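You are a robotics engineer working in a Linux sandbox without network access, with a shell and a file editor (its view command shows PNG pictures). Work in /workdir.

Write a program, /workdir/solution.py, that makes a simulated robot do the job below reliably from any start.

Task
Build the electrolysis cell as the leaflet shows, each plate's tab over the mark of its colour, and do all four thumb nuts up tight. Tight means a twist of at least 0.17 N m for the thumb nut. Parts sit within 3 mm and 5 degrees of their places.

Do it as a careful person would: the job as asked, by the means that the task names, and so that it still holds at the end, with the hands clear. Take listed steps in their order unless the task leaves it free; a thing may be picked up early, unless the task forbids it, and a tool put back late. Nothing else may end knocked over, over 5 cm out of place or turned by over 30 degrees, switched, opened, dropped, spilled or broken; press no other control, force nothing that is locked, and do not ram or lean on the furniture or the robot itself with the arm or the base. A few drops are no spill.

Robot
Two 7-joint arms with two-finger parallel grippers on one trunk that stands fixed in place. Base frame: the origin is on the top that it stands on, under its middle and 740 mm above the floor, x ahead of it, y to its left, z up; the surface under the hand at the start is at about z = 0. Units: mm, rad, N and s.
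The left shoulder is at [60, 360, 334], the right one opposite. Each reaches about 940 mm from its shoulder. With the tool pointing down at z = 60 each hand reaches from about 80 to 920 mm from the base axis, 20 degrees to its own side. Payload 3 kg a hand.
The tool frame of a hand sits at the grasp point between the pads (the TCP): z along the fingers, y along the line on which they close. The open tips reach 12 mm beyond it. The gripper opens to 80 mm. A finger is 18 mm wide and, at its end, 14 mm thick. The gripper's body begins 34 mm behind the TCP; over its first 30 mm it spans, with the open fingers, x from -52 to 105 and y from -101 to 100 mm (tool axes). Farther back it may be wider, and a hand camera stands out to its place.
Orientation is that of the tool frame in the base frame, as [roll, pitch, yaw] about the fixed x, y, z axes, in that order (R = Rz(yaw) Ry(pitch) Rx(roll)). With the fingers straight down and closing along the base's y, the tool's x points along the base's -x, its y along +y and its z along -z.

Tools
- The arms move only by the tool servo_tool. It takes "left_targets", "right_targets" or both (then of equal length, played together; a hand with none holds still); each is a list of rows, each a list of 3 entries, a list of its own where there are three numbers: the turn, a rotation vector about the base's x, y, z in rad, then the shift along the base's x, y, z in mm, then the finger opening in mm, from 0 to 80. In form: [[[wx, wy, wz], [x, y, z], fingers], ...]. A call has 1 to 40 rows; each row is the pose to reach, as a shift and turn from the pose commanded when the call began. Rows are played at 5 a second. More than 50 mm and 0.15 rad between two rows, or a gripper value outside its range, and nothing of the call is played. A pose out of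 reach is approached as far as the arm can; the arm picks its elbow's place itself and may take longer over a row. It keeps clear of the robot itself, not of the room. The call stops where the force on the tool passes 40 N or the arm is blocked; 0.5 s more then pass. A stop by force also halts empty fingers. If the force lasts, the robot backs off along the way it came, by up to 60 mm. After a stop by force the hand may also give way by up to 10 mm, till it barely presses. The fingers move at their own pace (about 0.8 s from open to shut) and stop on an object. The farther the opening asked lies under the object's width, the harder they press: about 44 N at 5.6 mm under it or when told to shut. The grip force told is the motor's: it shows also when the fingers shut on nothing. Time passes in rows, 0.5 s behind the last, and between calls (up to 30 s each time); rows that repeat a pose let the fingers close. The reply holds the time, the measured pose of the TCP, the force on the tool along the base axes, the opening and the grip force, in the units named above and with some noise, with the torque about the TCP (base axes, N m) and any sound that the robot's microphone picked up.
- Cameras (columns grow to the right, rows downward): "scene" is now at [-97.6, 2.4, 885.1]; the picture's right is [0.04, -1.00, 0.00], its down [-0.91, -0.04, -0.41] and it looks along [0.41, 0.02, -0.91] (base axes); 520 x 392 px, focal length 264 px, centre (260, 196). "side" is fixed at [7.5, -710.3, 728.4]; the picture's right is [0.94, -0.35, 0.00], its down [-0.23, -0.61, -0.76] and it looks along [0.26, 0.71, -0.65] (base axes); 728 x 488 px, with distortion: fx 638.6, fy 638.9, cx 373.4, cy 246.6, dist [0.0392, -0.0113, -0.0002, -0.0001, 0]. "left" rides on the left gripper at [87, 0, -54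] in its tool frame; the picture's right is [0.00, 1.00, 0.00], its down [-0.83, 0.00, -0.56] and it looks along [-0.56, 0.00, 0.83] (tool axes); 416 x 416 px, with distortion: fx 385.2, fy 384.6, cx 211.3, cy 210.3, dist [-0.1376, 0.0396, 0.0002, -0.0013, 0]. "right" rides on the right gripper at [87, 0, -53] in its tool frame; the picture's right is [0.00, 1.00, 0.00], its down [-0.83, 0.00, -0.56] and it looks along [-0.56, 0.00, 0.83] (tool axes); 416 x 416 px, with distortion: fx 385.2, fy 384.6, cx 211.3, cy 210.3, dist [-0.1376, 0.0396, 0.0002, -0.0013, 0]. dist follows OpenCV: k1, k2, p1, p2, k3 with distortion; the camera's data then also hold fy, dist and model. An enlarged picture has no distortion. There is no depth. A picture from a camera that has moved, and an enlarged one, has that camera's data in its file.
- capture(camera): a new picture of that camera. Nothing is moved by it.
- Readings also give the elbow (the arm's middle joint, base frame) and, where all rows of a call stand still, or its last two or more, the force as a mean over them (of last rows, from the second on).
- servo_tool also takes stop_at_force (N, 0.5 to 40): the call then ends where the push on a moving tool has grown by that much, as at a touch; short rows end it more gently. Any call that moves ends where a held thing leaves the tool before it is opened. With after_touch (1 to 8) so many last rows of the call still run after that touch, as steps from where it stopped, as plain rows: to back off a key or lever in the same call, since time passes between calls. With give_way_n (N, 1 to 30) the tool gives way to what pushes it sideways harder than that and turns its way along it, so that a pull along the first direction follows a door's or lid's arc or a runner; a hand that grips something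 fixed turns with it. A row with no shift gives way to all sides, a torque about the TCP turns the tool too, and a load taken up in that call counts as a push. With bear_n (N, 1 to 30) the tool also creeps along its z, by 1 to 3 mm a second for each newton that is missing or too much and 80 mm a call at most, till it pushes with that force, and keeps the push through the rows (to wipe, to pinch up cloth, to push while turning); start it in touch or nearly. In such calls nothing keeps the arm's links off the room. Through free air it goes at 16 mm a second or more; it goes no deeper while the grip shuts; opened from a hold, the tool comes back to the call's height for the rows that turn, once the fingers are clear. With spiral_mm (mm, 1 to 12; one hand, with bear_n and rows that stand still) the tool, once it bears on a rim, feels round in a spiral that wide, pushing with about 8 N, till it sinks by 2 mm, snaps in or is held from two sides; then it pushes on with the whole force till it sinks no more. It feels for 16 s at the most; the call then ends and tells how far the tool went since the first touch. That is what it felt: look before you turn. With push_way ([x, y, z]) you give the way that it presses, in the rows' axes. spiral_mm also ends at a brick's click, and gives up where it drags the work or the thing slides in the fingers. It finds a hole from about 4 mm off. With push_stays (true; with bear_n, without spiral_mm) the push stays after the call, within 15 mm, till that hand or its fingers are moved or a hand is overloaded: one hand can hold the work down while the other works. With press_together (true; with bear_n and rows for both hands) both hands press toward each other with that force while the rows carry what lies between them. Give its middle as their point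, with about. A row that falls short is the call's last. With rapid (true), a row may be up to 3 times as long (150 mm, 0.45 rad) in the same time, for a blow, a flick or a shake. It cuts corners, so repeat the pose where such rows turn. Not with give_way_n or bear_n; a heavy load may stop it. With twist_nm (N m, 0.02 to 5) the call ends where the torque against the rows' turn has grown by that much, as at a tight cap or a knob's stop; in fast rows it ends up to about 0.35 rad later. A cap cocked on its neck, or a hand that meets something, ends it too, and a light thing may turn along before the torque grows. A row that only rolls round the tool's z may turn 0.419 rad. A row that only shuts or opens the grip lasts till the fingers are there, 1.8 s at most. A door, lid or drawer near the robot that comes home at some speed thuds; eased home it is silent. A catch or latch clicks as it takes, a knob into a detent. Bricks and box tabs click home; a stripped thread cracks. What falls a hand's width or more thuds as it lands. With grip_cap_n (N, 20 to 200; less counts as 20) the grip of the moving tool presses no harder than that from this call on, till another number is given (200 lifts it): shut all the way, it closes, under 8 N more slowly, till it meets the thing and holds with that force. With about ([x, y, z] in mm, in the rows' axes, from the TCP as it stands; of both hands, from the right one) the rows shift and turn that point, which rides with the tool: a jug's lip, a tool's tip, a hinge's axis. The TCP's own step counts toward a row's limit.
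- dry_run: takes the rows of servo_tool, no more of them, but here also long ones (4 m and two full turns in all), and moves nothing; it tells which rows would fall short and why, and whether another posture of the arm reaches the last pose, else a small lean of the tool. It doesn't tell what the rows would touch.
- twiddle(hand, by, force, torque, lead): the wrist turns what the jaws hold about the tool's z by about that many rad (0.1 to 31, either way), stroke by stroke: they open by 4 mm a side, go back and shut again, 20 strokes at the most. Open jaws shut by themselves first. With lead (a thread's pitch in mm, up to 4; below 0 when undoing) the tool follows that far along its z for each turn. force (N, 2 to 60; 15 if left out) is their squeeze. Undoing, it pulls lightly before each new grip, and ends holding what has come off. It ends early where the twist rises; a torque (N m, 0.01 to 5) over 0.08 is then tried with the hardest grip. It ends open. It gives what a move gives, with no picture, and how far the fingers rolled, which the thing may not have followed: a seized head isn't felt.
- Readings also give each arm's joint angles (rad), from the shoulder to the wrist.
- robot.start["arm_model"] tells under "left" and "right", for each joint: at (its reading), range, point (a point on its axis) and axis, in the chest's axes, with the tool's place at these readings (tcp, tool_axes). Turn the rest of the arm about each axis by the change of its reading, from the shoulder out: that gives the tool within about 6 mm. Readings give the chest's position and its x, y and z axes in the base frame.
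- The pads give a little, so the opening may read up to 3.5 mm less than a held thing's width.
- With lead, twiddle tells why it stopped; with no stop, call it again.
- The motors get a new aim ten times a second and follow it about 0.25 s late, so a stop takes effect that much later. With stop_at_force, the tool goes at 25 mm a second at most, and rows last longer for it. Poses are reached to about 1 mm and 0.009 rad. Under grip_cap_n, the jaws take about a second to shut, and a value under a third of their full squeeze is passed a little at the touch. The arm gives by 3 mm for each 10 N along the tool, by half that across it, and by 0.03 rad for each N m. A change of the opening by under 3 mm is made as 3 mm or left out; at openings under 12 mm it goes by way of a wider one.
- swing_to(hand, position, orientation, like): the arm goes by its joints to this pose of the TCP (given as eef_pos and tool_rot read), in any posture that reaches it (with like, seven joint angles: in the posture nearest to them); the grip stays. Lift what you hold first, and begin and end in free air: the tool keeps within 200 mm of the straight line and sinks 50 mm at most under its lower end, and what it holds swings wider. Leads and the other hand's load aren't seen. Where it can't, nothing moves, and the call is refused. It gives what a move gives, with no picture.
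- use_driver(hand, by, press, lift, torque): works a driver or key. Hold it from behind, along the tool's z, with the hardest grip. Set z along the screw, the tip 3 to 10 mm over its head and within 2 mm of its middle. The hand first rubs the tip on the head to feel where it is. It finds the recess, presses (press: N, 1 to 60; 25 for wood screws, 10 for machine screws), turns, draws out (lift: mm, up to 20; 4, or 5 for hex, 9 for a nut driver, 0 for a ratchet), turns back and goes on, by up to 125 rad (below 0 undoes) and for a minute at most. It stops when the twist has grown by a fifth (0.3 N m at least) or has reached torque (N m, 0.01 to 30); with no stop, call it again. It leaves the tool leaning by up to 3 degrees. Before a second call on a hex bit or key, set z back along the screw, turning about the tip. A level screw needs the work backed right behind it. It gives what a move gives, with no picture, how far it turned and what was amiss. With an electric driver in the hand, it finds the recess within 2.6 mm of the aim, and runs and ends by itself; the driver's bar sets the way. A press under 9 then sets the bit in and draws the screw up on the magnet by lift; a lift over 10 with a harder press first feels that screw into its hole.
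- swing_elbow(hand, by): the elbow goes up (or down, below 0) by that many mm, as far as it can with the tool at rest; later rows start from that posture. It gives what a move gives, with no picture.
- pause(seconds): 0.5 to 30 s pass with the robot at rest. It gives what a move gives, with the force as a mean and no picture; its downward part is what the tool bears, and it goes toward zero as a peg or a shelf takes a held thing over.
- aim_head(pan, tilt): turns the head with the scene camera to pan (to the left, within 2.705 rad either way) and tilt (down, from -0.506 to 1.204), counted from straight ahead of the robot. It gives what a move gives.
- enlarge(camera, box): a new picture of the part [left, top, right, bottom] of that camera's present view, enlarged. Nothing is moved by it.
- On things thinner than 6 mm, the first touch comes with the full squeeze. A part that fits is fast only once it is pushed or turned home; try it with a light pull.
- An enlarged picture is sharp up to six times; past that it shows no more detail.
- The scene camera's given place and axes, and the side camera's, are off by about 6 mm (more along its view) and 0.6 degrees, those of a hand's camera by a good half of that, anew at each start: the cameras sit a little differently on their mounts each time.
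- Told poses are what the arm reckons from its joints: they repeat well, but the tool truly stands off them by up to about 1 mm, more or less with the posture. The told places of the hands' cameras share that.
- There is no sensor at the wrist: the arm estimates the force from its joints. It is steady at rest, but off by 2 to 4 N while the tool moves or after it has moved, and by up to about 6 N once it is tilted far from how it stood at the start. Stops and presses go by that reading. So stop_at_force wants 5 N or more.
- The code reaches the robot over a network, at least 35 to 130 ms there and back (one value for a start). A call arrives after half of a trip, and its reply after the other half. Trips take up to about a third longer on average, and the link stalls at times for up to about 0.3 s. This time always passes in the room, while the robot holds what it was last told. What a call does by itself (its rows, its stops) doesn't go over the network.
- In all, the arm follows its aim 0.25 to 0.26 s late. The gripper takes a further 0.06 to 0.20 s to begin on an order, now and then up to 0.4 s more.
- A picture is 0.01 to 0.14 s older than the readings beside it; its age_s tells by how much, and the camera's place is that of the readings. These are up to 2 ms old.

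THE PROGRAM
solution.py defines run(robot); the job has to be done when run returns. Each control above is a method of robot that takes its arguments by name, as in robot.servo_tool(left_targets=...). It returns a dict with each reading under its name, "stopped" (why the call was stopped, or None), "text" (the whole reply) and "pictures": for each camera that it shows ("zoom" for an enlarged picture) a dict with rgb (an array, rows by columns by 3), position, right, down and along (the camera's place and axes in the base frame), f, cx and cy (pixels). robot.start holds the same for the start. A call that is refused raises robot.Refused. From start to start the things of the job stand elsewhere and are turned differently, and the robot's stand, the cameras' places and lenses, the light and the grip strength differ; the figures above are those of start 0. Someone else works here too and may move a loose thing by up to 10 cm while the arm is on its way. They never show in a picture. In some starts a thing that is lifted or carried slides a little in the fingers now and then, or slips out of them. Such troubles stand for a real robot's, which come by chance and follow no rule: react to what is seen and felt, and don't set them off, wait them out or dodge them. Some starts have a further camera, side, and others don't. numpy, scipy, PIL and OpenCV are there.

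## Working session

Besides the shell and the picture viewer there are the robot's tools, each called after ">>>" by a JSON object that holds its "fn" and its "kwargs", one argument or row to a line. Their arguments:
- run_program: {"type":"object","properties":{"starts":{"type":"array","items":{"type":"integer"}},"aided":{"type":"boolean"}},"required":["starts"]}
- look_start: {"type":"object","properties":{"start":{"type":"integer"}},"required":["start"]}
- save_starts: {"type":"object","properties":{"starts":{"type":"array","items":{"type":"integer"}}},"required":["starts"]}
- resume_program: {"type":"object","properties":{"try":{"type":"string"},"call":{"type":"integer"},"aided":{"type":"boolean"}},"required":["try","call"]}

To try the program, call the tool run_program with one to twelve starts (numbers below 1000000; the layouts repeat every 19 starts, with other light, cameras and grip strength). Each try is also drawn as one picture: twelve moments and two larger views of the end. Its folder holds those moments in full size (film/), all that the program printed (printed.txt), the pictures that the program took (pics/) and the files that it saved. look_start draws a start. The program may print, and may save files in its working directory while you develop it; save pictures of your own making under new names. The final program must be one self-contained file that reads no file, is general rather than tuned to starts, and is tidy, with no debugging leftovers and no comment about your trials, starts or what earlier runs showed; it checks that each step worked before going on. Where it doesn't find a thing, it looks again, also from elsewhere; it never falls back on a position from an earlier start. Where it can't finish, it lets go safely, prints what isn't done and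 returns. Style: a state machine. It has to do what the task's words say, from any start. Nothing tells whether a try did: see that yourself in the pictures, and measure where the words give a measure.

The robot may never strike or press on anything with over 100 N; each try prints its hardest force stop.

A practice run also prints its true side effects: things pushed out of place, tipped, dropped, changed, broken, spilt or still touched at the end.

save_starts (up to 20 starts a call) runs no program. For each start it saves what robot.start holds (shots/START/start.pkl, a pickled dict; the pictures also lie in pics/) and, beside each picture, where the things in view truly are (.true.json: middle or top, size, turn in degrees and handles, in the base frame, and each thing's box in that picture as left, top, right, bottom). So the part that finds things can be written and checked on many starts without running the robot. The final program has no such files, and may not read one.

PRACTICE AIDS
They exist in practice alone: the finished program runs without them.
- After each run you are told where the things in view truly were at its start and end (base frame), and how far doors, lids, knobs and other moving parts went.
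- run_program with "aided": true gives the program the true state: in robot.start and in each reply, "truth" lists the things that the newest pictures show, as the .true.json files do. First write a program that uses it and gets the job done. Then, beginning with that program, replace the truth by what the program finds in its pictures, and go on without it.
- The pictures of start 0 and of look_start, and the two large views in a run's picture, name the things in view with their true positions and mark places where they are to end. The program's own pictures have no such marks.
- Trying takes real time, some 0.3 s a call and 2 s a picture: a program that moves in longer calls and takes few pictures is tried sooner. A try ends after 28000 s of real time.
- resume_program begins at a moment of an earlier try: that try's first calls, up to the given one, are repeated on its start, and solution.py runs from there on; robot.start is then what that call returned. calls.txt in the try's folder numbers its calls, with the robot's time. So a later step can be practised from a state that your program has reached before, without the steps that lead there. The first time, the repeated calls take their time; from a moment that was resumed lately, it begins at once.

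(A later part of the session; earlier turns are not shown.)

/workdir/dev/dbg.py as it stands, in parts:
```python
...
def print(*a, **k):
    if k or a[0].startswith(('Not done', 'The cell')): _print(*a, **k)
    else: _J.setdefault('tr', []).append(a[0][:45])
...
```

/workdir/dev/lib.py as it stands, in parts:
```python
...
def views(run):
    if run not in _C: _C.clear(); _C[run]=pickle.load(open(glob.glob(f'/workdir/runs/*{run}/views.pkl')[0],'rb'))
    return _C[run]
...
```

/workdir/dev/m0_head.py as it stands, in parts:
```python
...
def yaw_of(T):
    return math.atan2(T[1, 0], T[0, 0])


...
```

```bash
cd /workdir/dev; cat m1_body.py
```

```text
# ---------------------------------------------------------------- the arms
# The right arm is modelled; the left one is its mirror image.

LINKS = ((0, 333, 0), (0, 0, -1), (0, 316, 1), (82.5, 0, 1), (-82.5, 384, -1), (0, 0, 1), (88, 0, 1))
FOOT = np.array([60.0, -360.0, 1.0])
TOOL_LENGTH = 207.0
JOINT_SIGN = np.array([1, 1, 1, -1, 1, -1, 1.0])
JOINT_ZERO = np.array([0, 0, 0, 0, 0, math.pi, math.pi])
JOINT_LOW = np.array([-2.86, -1.725, -2.86, 0.11, -2.86, -0.57, -3.645])
JOINT_HIGH = np.array([2.86, 1.725, 2.86, 3.035, 2.86, 3.12, 2.075])
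MIRROR = {"right": np.eye(4), "left": np.diag([1.0, -1, 1, 1])}
PARKED = np.array([0.3, -0.45, 0, 1.4, 0, 1.6, -0.8])

# Spheres that cover an arm: link, centre in the link's frame, radius.
SPHERES = np.array(
    [(0, 0, 0, 40, 78), (0, 0, 0, 75, 78), (0, 0, 0, 110, 78), (0, 0, 0, 145, 78), (0, -85, 0, 50, 70),
     (1, 0, 0, -130, 60), (1, 0, -35, -70, 60), (1, 0, -30, 0, 60), (1, 0, -70, 0, 60),
     (2, 0, 0, 30, 60), (2, 0, 0, 70, 60), (2, 0, -70, 35, 60), (2, 0, -120, 0, 60), (2, 0, -170, 0, 60),
     (3, 0, 0, -100, 58), (3, 40, 30, -40, 56), (3, 82, 60, 0, 55), (3, 82, 20, 0, 55),
     (4, 0, 0, 20, 55), (4, 0, 0, 60, 55), (4, -45, 45, 30, 56), (4, -82, 100, 0, 58),
     (5, 0, 0, -230, 58), (5, 0, 35, -180, 50), (5, 0, 75, -130, 32), (5, 0, 82, -80, 34),
     (5, 0, 50, 0, 52), (5, 0, 70, 0, 50), (6, 0, 0, 0, 52), (6, 88, 32, 0, 48), (6, 88, -10, 0, 48),
     (7, 0, 0, -140, 47), (7, 0, -65, -122, 28), (7, 87, 0, -54, 22), (7, 55, 0, -75, 22), (7, -20, 0, -70, 32)]
    + [(7, 0, y, z, 33) for y in (-68, -34, 0, 34, 68) for z in (-66, -80)], float)
SPHERE_LINK = SPHERES[:, 0].astype(int)
RADII = SPHERES[:, 4]
UPPER, LOWER = SPHERE_LINK <= 2, SPHERE_LINK >= 5
MOVING = SPHERE_LINK >= 3
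# The post that carries the head leans back from the origin.
POST = np.array([(-8, 0, 20, 48), (-5, 0, 60, 30), (-22, 0, 100, 30)]
                + [(-25 - 0.17 * z, 0, z, 30) for z in range(140, 900, 40)], float)
BODY_MARGIN = 31.0      # what the robot itself keeps free between its parts
FINGERTIPS = np.array([(x, y, 12.0) for x in (-48, 0, 48) for y in (-56, 0, 56)])
DRAWING_AWAY = 0.15     # the slope at which a way leaves a thing that its end is too close to


def link_step(i, angle):
    a, d, sin_twist = LINKS[i]
    cos_twist = 1 - abs(sin_twist)
    c, s = np.cos(angle), np.sin(angle)
    zero = np.zeros_like(c)
    rows = [[c, -s, zero, zero + a],
            [s * cos_twist, c * cos_twist, zero - sin_twist, zero - d * sin_twist],
            [s * sin_twist, c * sin_twist, zero + cos_twist, zero + d * cos_twist],
            [zero, zero, zero, zero + 1]]
    return np.moveaxis(np.array(rows), -1, 0)


def link_frames(q):
    """The right arm's eight frames, the last one at the TCP, for each row of joint angles."""
    q = np.atleast_2d(q) * JOINT_SIGN + JOINT_ZERO
    frames = [np.tile(pose(FOOT), (len(q), 1, 1))]
    for i in range(7):
        frames.append(frames[-1] @ link_step(i, q[:, i]))
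    frames[7][:, :3, 3] += TOOL_LENGTH * frames[7][:, :3, 2]
    return np.stack(frames, 1)


def tool_poses(hand, q):
    return MIRROR[hand] @ link_frames(q)[:, 7] @ MIRROR[hand]


def sphere_centres(hand, q):
    frames = link_frames(q)[:, SPHERE_LINK]
    centres = np.einsum("nkij,kj->nki", frames[..., :3, :3], SPHERES[:, 1:4]) + frames[..., :3, 3]
    return centres @ MIRROR[hand][:3, :3]


def postures(hand, T):
    """Joint angles that give the tool pose T, in closed form for a sweep of the last joint."""
    T = MIRROR[hand] @ T @ MIRROR[hand]
    q7 = np.linspace(JOINT_LOW[6], JOINT_HIGH[6], 150) + JOINT_ZERO[6]
    R6 = T[:3, :3] @ link_step(6, q7)[:, :3, :3].transpose(0, 2, 1)
    to_shoulder = FOOT + (0, 0, 333) - (T[:3, 3] - TOOL_LENGTH * T[:3, 2] - 88 * R6[:, :, 0])
    upper, fore = math.hypot(82.5, 316), math.hypot(82.5, 384)
    cos_elbow = (upper ** 2 + fore ** 2 - (to_shoulder ** 2).sum(1)) / (2 * upper * fore)
    q4 = np.arccos(np.clip(cos_elbow, -1, 1)) - math.pi - math.atan2(82.5, 316) - math.atan2(82.5, 384)
    vx = 82.5 - 82.5 * np.cos(q4) - 316 * np.sin(q4)
    vy = 82.5 * np.sin(q4) - 316 * np.cos(q4) - 384
    v6 = np.einsum("nij,ni->nj", R6, to_shoulder)
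    good = np.flatnonzero((abs(cos_elbow) < 0.995) & (abs(v6[:, 2]) < abs(vx)))
    q5 = np.arcsin(v6[good, 2] / vx[good])
    q5 = np.concatenate([q5, math.pi - q5])
    q4, q7, R6, vx, vy, v6 = (a[np.tile(good, 2)] for a in (q4, q7, R6, vx, vy, v6))
    q6 = np.arctan2(vy, vx * np.cos(q5)) - np.arctan2(v6[:, 1], v6[:, 0])
    R3 = R6 @ (link_step(3, q4) @ link_step(4, q5) @ link_step(5, q6))[:, :3, :3].transpose(0, 2, 1)
    q = np.concatenate([
        np.stack([np.arctan2(s * R3[:, 1, 2], s * R3[:, 0, 2]), s * np.arccos(np.clip(R3[:, 2, 2], -1, 1)),
                  np.arctan2(s * R3[:, 2, 1], -s * R3[:, 2, 0]), q4, q5, q6, q7], 1) for s in (1, -1)])
    middle = (JOINT_LOW + JOINT_HIGH) / 2
    q = ((q - JOINT_ZERO) * JOINT_SIGN - middle + math.pi) % math.tau - math.pi + middle
    return q[((q > JOINT_LOW) & (q < JOINT_HIGH)).all(1) & (abs(q[:, 2]) < 2.0)]


def follow(hand, q, goal):
    """The postures along a straight move from q to the pose goal, or None if it falls short."""
    start = link_frames(q)[0, 7]
    goal = MIRROR[hand] @ goal @ MIRROR[hand]
    distance, angle = apart(start, goal)
    steps = max(1, math.ceil(distance / 25), math.ceil(angle / 0.15))
    path, q = [], np.array(q, float)
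    for step in range(1, steps + 1):
        aim = between(start, goal, step / steps)
        for _ in range(12):
            frames = link_frames(q)[0]
            tool = frames[7]
            error = np.r_[aim[:3, 3] - tool[:3, 3], 300 * turn_of(aim[:3, :3] @ tool[:3, :3].T)]
            if np.linalg.norm(error) < 0.5:
                break
            axes = frames[1:, :3, 2] * JOINT_SIGN[:, None]
            J = np.c_[np.cross(axes, tool[:3, 3] - frames[1:, :3, 3]), 300 * axes].T
            for _ in range(2):
                change = J.T @ np.linalg.solve(J @ J.T + 25 * np.eye(6), error)
                J = J * ~(((q >= JOINT_HIGH) & (change > 0)) | ((q <= JOINT_LOW) & (change < 0)))
            q = np.clip(q + change, JOINT_LOW, JOINT_HIGH)
        else:
            return None
        path.append(q)


def gaps(centres, radii, others, other_radii):
    """The least gap between two sets of spheres, for each posture."""
    squares = ((centres ** 2).sum(-1)[..., None] + (others ** 2).sum(-1)[..., None, :]
               - 2 * centres @ np.swapaxes(others, -1, -2))
    return (np.sqrt(np.maximum(squares, 0)) - radii[:, None] - other_radii).min((1, 2))


def off_slab(points, T, half):
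    """How far points lie outside a box with the pose T and these half sizes."""
    d = abs((points - T[:3, 3]) @ T[:3, :3]) - half
    return np.linalg.norm(np.maximum(d, 0), axis=-1) + np.minimum(d.max(-1), 0)


LEAFLET_DEPTH, LEAFLET_WIDTH, LEAFLET_HEIGHT = 193.0, 420.0, 265.0
TABLE_MIDDLE = np.array([330.0, 0, 0])


class Room:
    """What the arms have to keep clear of: each other, the post, the table, the leaflet, the cell."""

    def __init__(self):
        self.leaflet = None
        self.cell = None
        self.load = np.zeros((0, 3))    # the corners of a carried part, in the tool's frame
        self.caution = 0.0              # a further margin, after the robot has held a hand back

    def off_leaflet(self, points):
        """How far points lie from the leaflet's stand and from the wall behind it."""
        half = np.array([LEAFLET_DEPTH, LEAFLET_WIDTH, LEAFLET_HEIGHT]) / 2
        slope = self.leaflet[:3, :3] @ (-half[2], 0, half[0]) / math.hypot(half[0], half[2])
        stand = off_slab(points, self.leaflet @ pose(half * (1, 0, 1)), half)
        stand = np.maximum(stand, (points - self.leaflet[:3, 3]) @ slope - 3)
        return np.minimum(stand, self.leaflet[0, 3] + LEAFLET_DEPTH + 25 - points[..., 0])

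    def spares(self, hand, q, other=PARKED, travelling=False):
        """The room to spare, a row for each posture and a column for each danger; below 0 it is too close."""
        centres = sphere_centres(hand, q)
        moving, radii, margin = centres[:, MOVING], RADII[MOVING], BODY_MARGIN + self.caution
        spare = [gaps(centres[:, LOWER], RADII[LOWER], centres[:, UPPER], RADII[UPPER]) - margin,
                 gaps(moving, radii, sphere_centres(OTHER[hand], other)[0], RADII) - margin,
                 gaps(moving, radii, POST[:, :3], POST[:, 3]) - margin]
        arm = SPHERE_LINK[MOVING] < 7
        spare.append((moving[:, arm, 2] - radii[arm]).min(1) - 50)
        if travelling:
            tools = tool_poses(hand, q)
            tips = np.r_[FINGERTIPS, self.load] @ tools[:, :3, :3].transpose(0, 2, 1) + tools[:, None, :3, 3]
            moving, radii = np.concatenate([moving, tips], 1), np.r_[radii, np.zeros(tips.shape[1])]
            spare.append((moving[..., 2] - radii).min(1) - 55)
            if self.cell is not None:
                spare.append(off_slab(moving, self.cell @ pose((0, 0, 45)), np.array([75, 55, 45])) - radii - 12)
        if self.leaflet is not None:
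            spare.append(self.off_leaflet(moving) - radii - (25 if travelling else 6))
        return np.column_stack(spare)

    def clearance(self, hand, q, other=PARKED, travelling=False):
        return self.spares(hand, q, other, travelling).min(1)

    def way_clear(self, hand, q, other, slope=DRAWING_AWAY):
        """Whether a way through these postures is clear, or draws away from what its ends are too close to."""
        spare = self.spares(hand, q, other, travelling=True)
        steps = np.linalg.norm(np.diff(tool_poses(hand, q)[:, :3, 3], axis=0), axis=1)
        gain = slope * np.r_[0, steps.cumsum()][:, None]
        return (spare > np.minimum(0, np.minimum(spare[0] + gain, spare[-1] + gain[-1] - gain)) - 1.5).all()

    def posture(self, hand, T, near=None, travelling=False):
        """The best clear posture for the tool pose T and its cost, or (None, inf)."""
        q = postures(hand, T)
        q = q[abs(q[:, 4]) < 1.9]
        if len(q) == 0:
            return None, math.inf
        spare = self.clearance(hand, q, travelling=travelling)
        slack = np.minimum(q - JOINT_LOW, JOINT_HIGH - q)
        cost = (np.maximum(0, 1 - slack / (0.3, 0.3, 0.3, 0.12, 0.3, 0.3, 0.45)) ** 2).sum(1) * 2
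        cost += 2.5 * np.maximum(0, 1 - spare / 25) + 0.25 * q[:, 2] ** 2 + 0.4 * q[:, 4] ** 2
        if near is not None:
            cost += 0.12 * abs(q - near).sum(1)
        cost[spare < 0] = math.inf
        best = cost.argmin()
        return (q[best], cost[best]) if cost[best] < math.inf else (None, math.inf)

    def glide(self, hand, q, goal):
        """The posture after a straight move from q to the goal, or None if that is not clear."""
        path = follow(hand, q, goal)
        if path is None:
            return None
        spare = self.spares(hand, np.r_[[q], path])
        return path[-1] if (spare > np.minimum(0, spare[0]) - 3).all() else None

    def above(self, hand, q, height):
        """The posture higher up from which the tool can glide to where it is at q, or None."""
        tool = tool_poses(hand, q)[0]
        inward = (TABLE_MIDDLE - tool[:3, 3]) * (1, 1, 0)
        inward /= np.linalg.norm(inward) + 1e-6
        for up, aside in ((1, 0), (1, 0.5), (0.6, 0), (0.6, 0.6), (0.3, 0.3)):
            high = self.glide(hand, q, moved(tool, height * (aside * inward + (0, 0, up))))
            if high is not None:
                return high
        return None

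    def roll_range(self, hand, q):
        """How far the tool can roll back and forth about its z by the last joint alone."""
        reaches = []
        for way in (-1, 1):
            angles = np.arange(1, 30) * 0.2
            sweep = q + np.outer(angles * way * MIRROR[hand][1, 1], np.eye(7)[6])
            clear = (self.clearance(hand, sweep) > 0) & (sweep[:, 6] > JOINT_LOW[6] + 0.4) & (sweep[:, 6] < JOINT_HIGH[6] - 0.4)
            reaches.append(0.2 * np.argmin(clear))
        return reaches

    def leg_clear(self, hand, a, b, other, slope):
        """Whether the joints can go straight from a to b."""
        q = np.linspace(a, b, 5 + int(abs(b - a).max() / 0.04))
        tools = tool_poses(hand, q)[:, :3, 3]
        chord = np.linspace(tools[0], tools[-1], 30)
        if np.linalg.norm(tools[:, None] - chord, axis=2).min(1).max() > 160:
            return False
        if tools[:, 2].min() < min(tools[0, 2], tools[-1, 2]) - 35:
            return False
        return self.way_clear(hand, q, other, slope)

    def waypoints(self, hand, ends, scattered):
        """Postures that a way between the ends may lead through: next to them, over the table, or at random."""
        stops, chance = [], np.random.default_rng(0)
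        for end in ends:
            tool = tool_poses(hand, end)[0]
            for shift in [(0, 0, 90)] + [carry(flat(0, 0, 60, n * math.tau / 8), (90, 0, 0)) for n in range(8)]:
                path = follow(hand, end, moved(tool, shift))
                if path is not None:
                    stops.append(path[-1])
            stops += [np.array([q1, -0.15, 0, 2.2, 0, 1.1, end[6]]) for q1 in (-1.2, -0.5, 0.1, 0.6, 1.0)]
            for spread in (0.2, 0.5) * scattered:
                near = np.clip(chance.normal(end, spread, (40, 7)), JOINT_LOW + 0.1, JOINT_HIGH - 0.1)
                stops += list(near[np.argsort(-self.clearance(hand, near, travelling=True))[:15]])
        return np.array(stops)

    def route(self, hand, start, goal, other, barred=()):
        """The postures to swing through from start to goal: the shortest chain of clear legs."""
        def usable_leg(a, b, slope):
            refused = any(abs(a - first).max() < 0.1 and abs(b - last).max() < 0.1 for first, last in barred)
            return not refused and self.leg_clear(hand, a, b, other, slope)

        if usable_leg(start, goal, DRAWING_AWAY):
            return [goal]
        for scattered, slope in ((False, DRAWING_AWAY), (True, DRAWING_AWAY), (True, 0)):
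            stops = self.waypoints(hand, (start, goal), scattered)
            stops = np.r_[[start, goal], stops[self.clearance(hand, stops, other, travelling=True) > 5]]
            length = abs(stops[:, None] - stops).max(2) + 0.2 * abs(stops[:, None] - stops).sum(2) + 0.8
            frontier, seen = [(0.0, 0.0, [0])], set()
            while frontier:
                _, so_far, chain = heapq.heappop(frontier)
                last = chain[-1]
                if last in seen or (len(chain) > 1 and not usable_leg(stops[chain[-2]], stops[last], slope)):
                    continue
                if last == 1:
                    return list(stops[chain[1:]])
                seen.add(last)
                for n in set(range(len(stops))) - seen:
                    further = so_far + length[last, n]
                    heapq.heappush(frontier, (further + length[n, 1] * (n != 1), further, chain + [n]))
        raise Trouble(f"the {hand} arm has no clear way")
```

```bash
cd /workdir/dev; cat lib.py; ls ../runs/033_start66 ../runs/033_start66/film; cat > an16.py <<'E'
from lib import *
V=views('033_start66')
d=V[21]
print([ (n,None if p is None else (p[:3,3].round(1),round(math.degrees(yaw_of(p)),1))) for n,p in d['fixtures']])
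for i in range(len(V)):
    for t in V[i].get('truth') or []:
        if t['name']=='leaflet': print(i,t['centre'],t['yaw'],t['tilt'],t.get('size'))
E
python3 an16.py | awk 'NR<4||NR%6==0'
```

```text
import sys,glob,pickle; sys.path.insert(0,'/workdir/dev')
from load import *
from mont import mont
for _f in ('m0_head','m1_body','m2_arms','m3_shapes','m4_sight','m5_plan','m6_world','m7_job'):
    exec(compile(open(f'/workdir/dev/{_f}.py').read(),_f,'exec'))
np.set_printoptions(precision=2,suppress=True,linewidth=200)
NAMES={'cell gasket':GASKET,'anode plate':ANODE,'cathode plate':CATHODE,'membrane frame':MEMBRANE,'top cell block':BLOCK,'clamp bar':BAR,'thumb nut':NUT,'cell base':CELL}
SH={s.name:s for s in (GASKET,ANODE,CATHODE,MEMBRANE,BLOCK,BAR,NUT,CELL,SHEET_TRAY,BAR_TRAY,LEAFLET)}
def tpose(t):
    T=flat(*t['centre'],math.radians(t['yaw'])); n=t['name']
    if 'anode' in n: T=T@flat(12,0,0,math.pi)
    if 'cathode' in n: T=T@flat(-12,0,0,0)
    if 'bar' in n: T=T@flat(0,0,0,math.pi/2)
    if 'base' in n: T[2,3]=0
    if n=='leaflet': T=T@flat(0,-96.5,-133,math.pi/2)
    return T
def fingers_at(tool,w): return [box((-12,12),(s*(w/2-2),s*(w/2+32)),(-34,14)).at(tool) for s in(-1,1)]
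def draw(v,items,k=2,blocks=()):
    im=cv2.resize(np.uint8(np.clip(v.rgb[:,:,::-1],0,255)),None,fx=k,fy=k,interpolation=cv2.INTER_CUBIC)
    for sh,T in items:
        if T is None: continue
        p,n,o,w,q=match(sh,T,v,2.0,blocks)
        for u,g in zip(v.project(carry(T,p)),q/(1+o**4)):
            cv2.circle(im,tuple(int(x) for x in np.round(((u+.5)*k-.5)*8)),9,(0,255,0) if g>.4 else (255,0,255),-1,cv2.LINE_AA,3)
    return im
_C={}
def views(run):
    if run not in _C: _C.clear(); _C[run]=pickle.load(open(glob.glob(f'/workdir/runs/*{run}/views.pkl')[0],'rb'))
    return _C[run]
def view(run,i):
    d=views(run)[i]; v=View.__new__(View); v.camera=Camera(); v.camera.mount=d['mount']
    v.rgb=np.float32(d['rgb']); v.told,v.focal,v.centre,v.grain,v.layers=d['told'],d['focal'],d['centre'],d['grain'],{}
    v.known=np.unpackbits(d['known'])[:v.rgb.shape[0]*v.rgb.shape[1]].reshape(v.rgb.shape[:2])>0
    v.blocks=fingers_at(d['tool'],d['width']); v.d=d
    return v
def world_at(run,i):
    d=views(run)[i]; room=Room(); room.cell=d['cell']; W=World(room)
    for t,(n,T) in zip(W.trays+[W.leaflet],d['fixtures']): t.pose=T
    room.leaflet=W.leaflet.pose
    W.loose=[Thing(SH[n],T) for n,T in d['loose']]; W.built=[Thing(SH[n],T) for n,T in d['built']]
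    part=None
    if d['part'] and d['part'][1] is not None: part=min([t for t in W.known() if t.shape.name==d['part'][0]],key=lambda t:apart(t.pose,d['part'][1])[0])
    return d,room,W,part,assembly()[min(11,len(W.built))]
../runs/033_start66:
calls.txt
film
film.png
log.txt
pics
printed.txt
solution.py
views.pkl

../runs/033_start66/film:
00_0s.png
01_46s.png
02_98s.png
03_138s.png
04_221s.png
05_343s.png
06_506s.png
07_661s.png
08_818s.png
09_955s.png
10_1175s.png
11_1444s.png
[('sheet tray', (array([359.8, 371. ,  -0.4]), 0.1)), ('bar tray', (array([ 419.8, -149. ,   -0.1]), 0.2)), ('leaflet', (array([520.2, 130.8,  -0. ]), 2.4))]
0 [606.0, 138.0, 133.0] -88.0 0 [420.0, 193.0, 265.0]
1 [606.0, 138.0, 133.0] -88.0 0 [420.0, 193.0, 265.0]
4 [606.0, 138.0, 133.0] -88.0 0 [420.0, 193.0, 265.0]
10 [606.0, 138.0, 133.0] -88.0 0 [420.0, 193.0, 265.0]
16 [606.0, 138.0, 133.0] -88.0 0 [420.0, 193.0, 265.0]
24 [606.0, 139.0, 133.0] -88.0 0 [420.0, 193.0, 265.0]
31 [606.0, 139.0, 133.0] -88.0 0 [420.0, 193.0, 265.0]
37 [606.0, 139.0, 133.0] -88.0 0 [420.0, 193.0, 265.0]
46 [606.0, 139.0, 133.0] -88.0 0 [420.0, 193.0, 265.0]
52 [606.0, 139.0, 133.0] -88.0 0 [420.0, 193.0, 265.0]
61 [606.0, 139.0, 133.0] -88.0 0 [420.0, 193.0, 265.0]
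70 [606.0, 139.0, 133.0] -88.0 0 [420.0, 193.0, 265.0]
78 [606.0, 139.0, 133.0] -88.0 0 [420.0, 193.0, 265.0]
86 [606.0, 139.0, 133.0] -88.0 0 [420.0, 193.0, 265.0]
94 [606.0, 139.0, 133.0] -88.0 0 [420.0, 193.0, 265.0]
106 [606.0, 139.0, 133.0] -88.0 0 [420.0, 193.0, 265.0]
```

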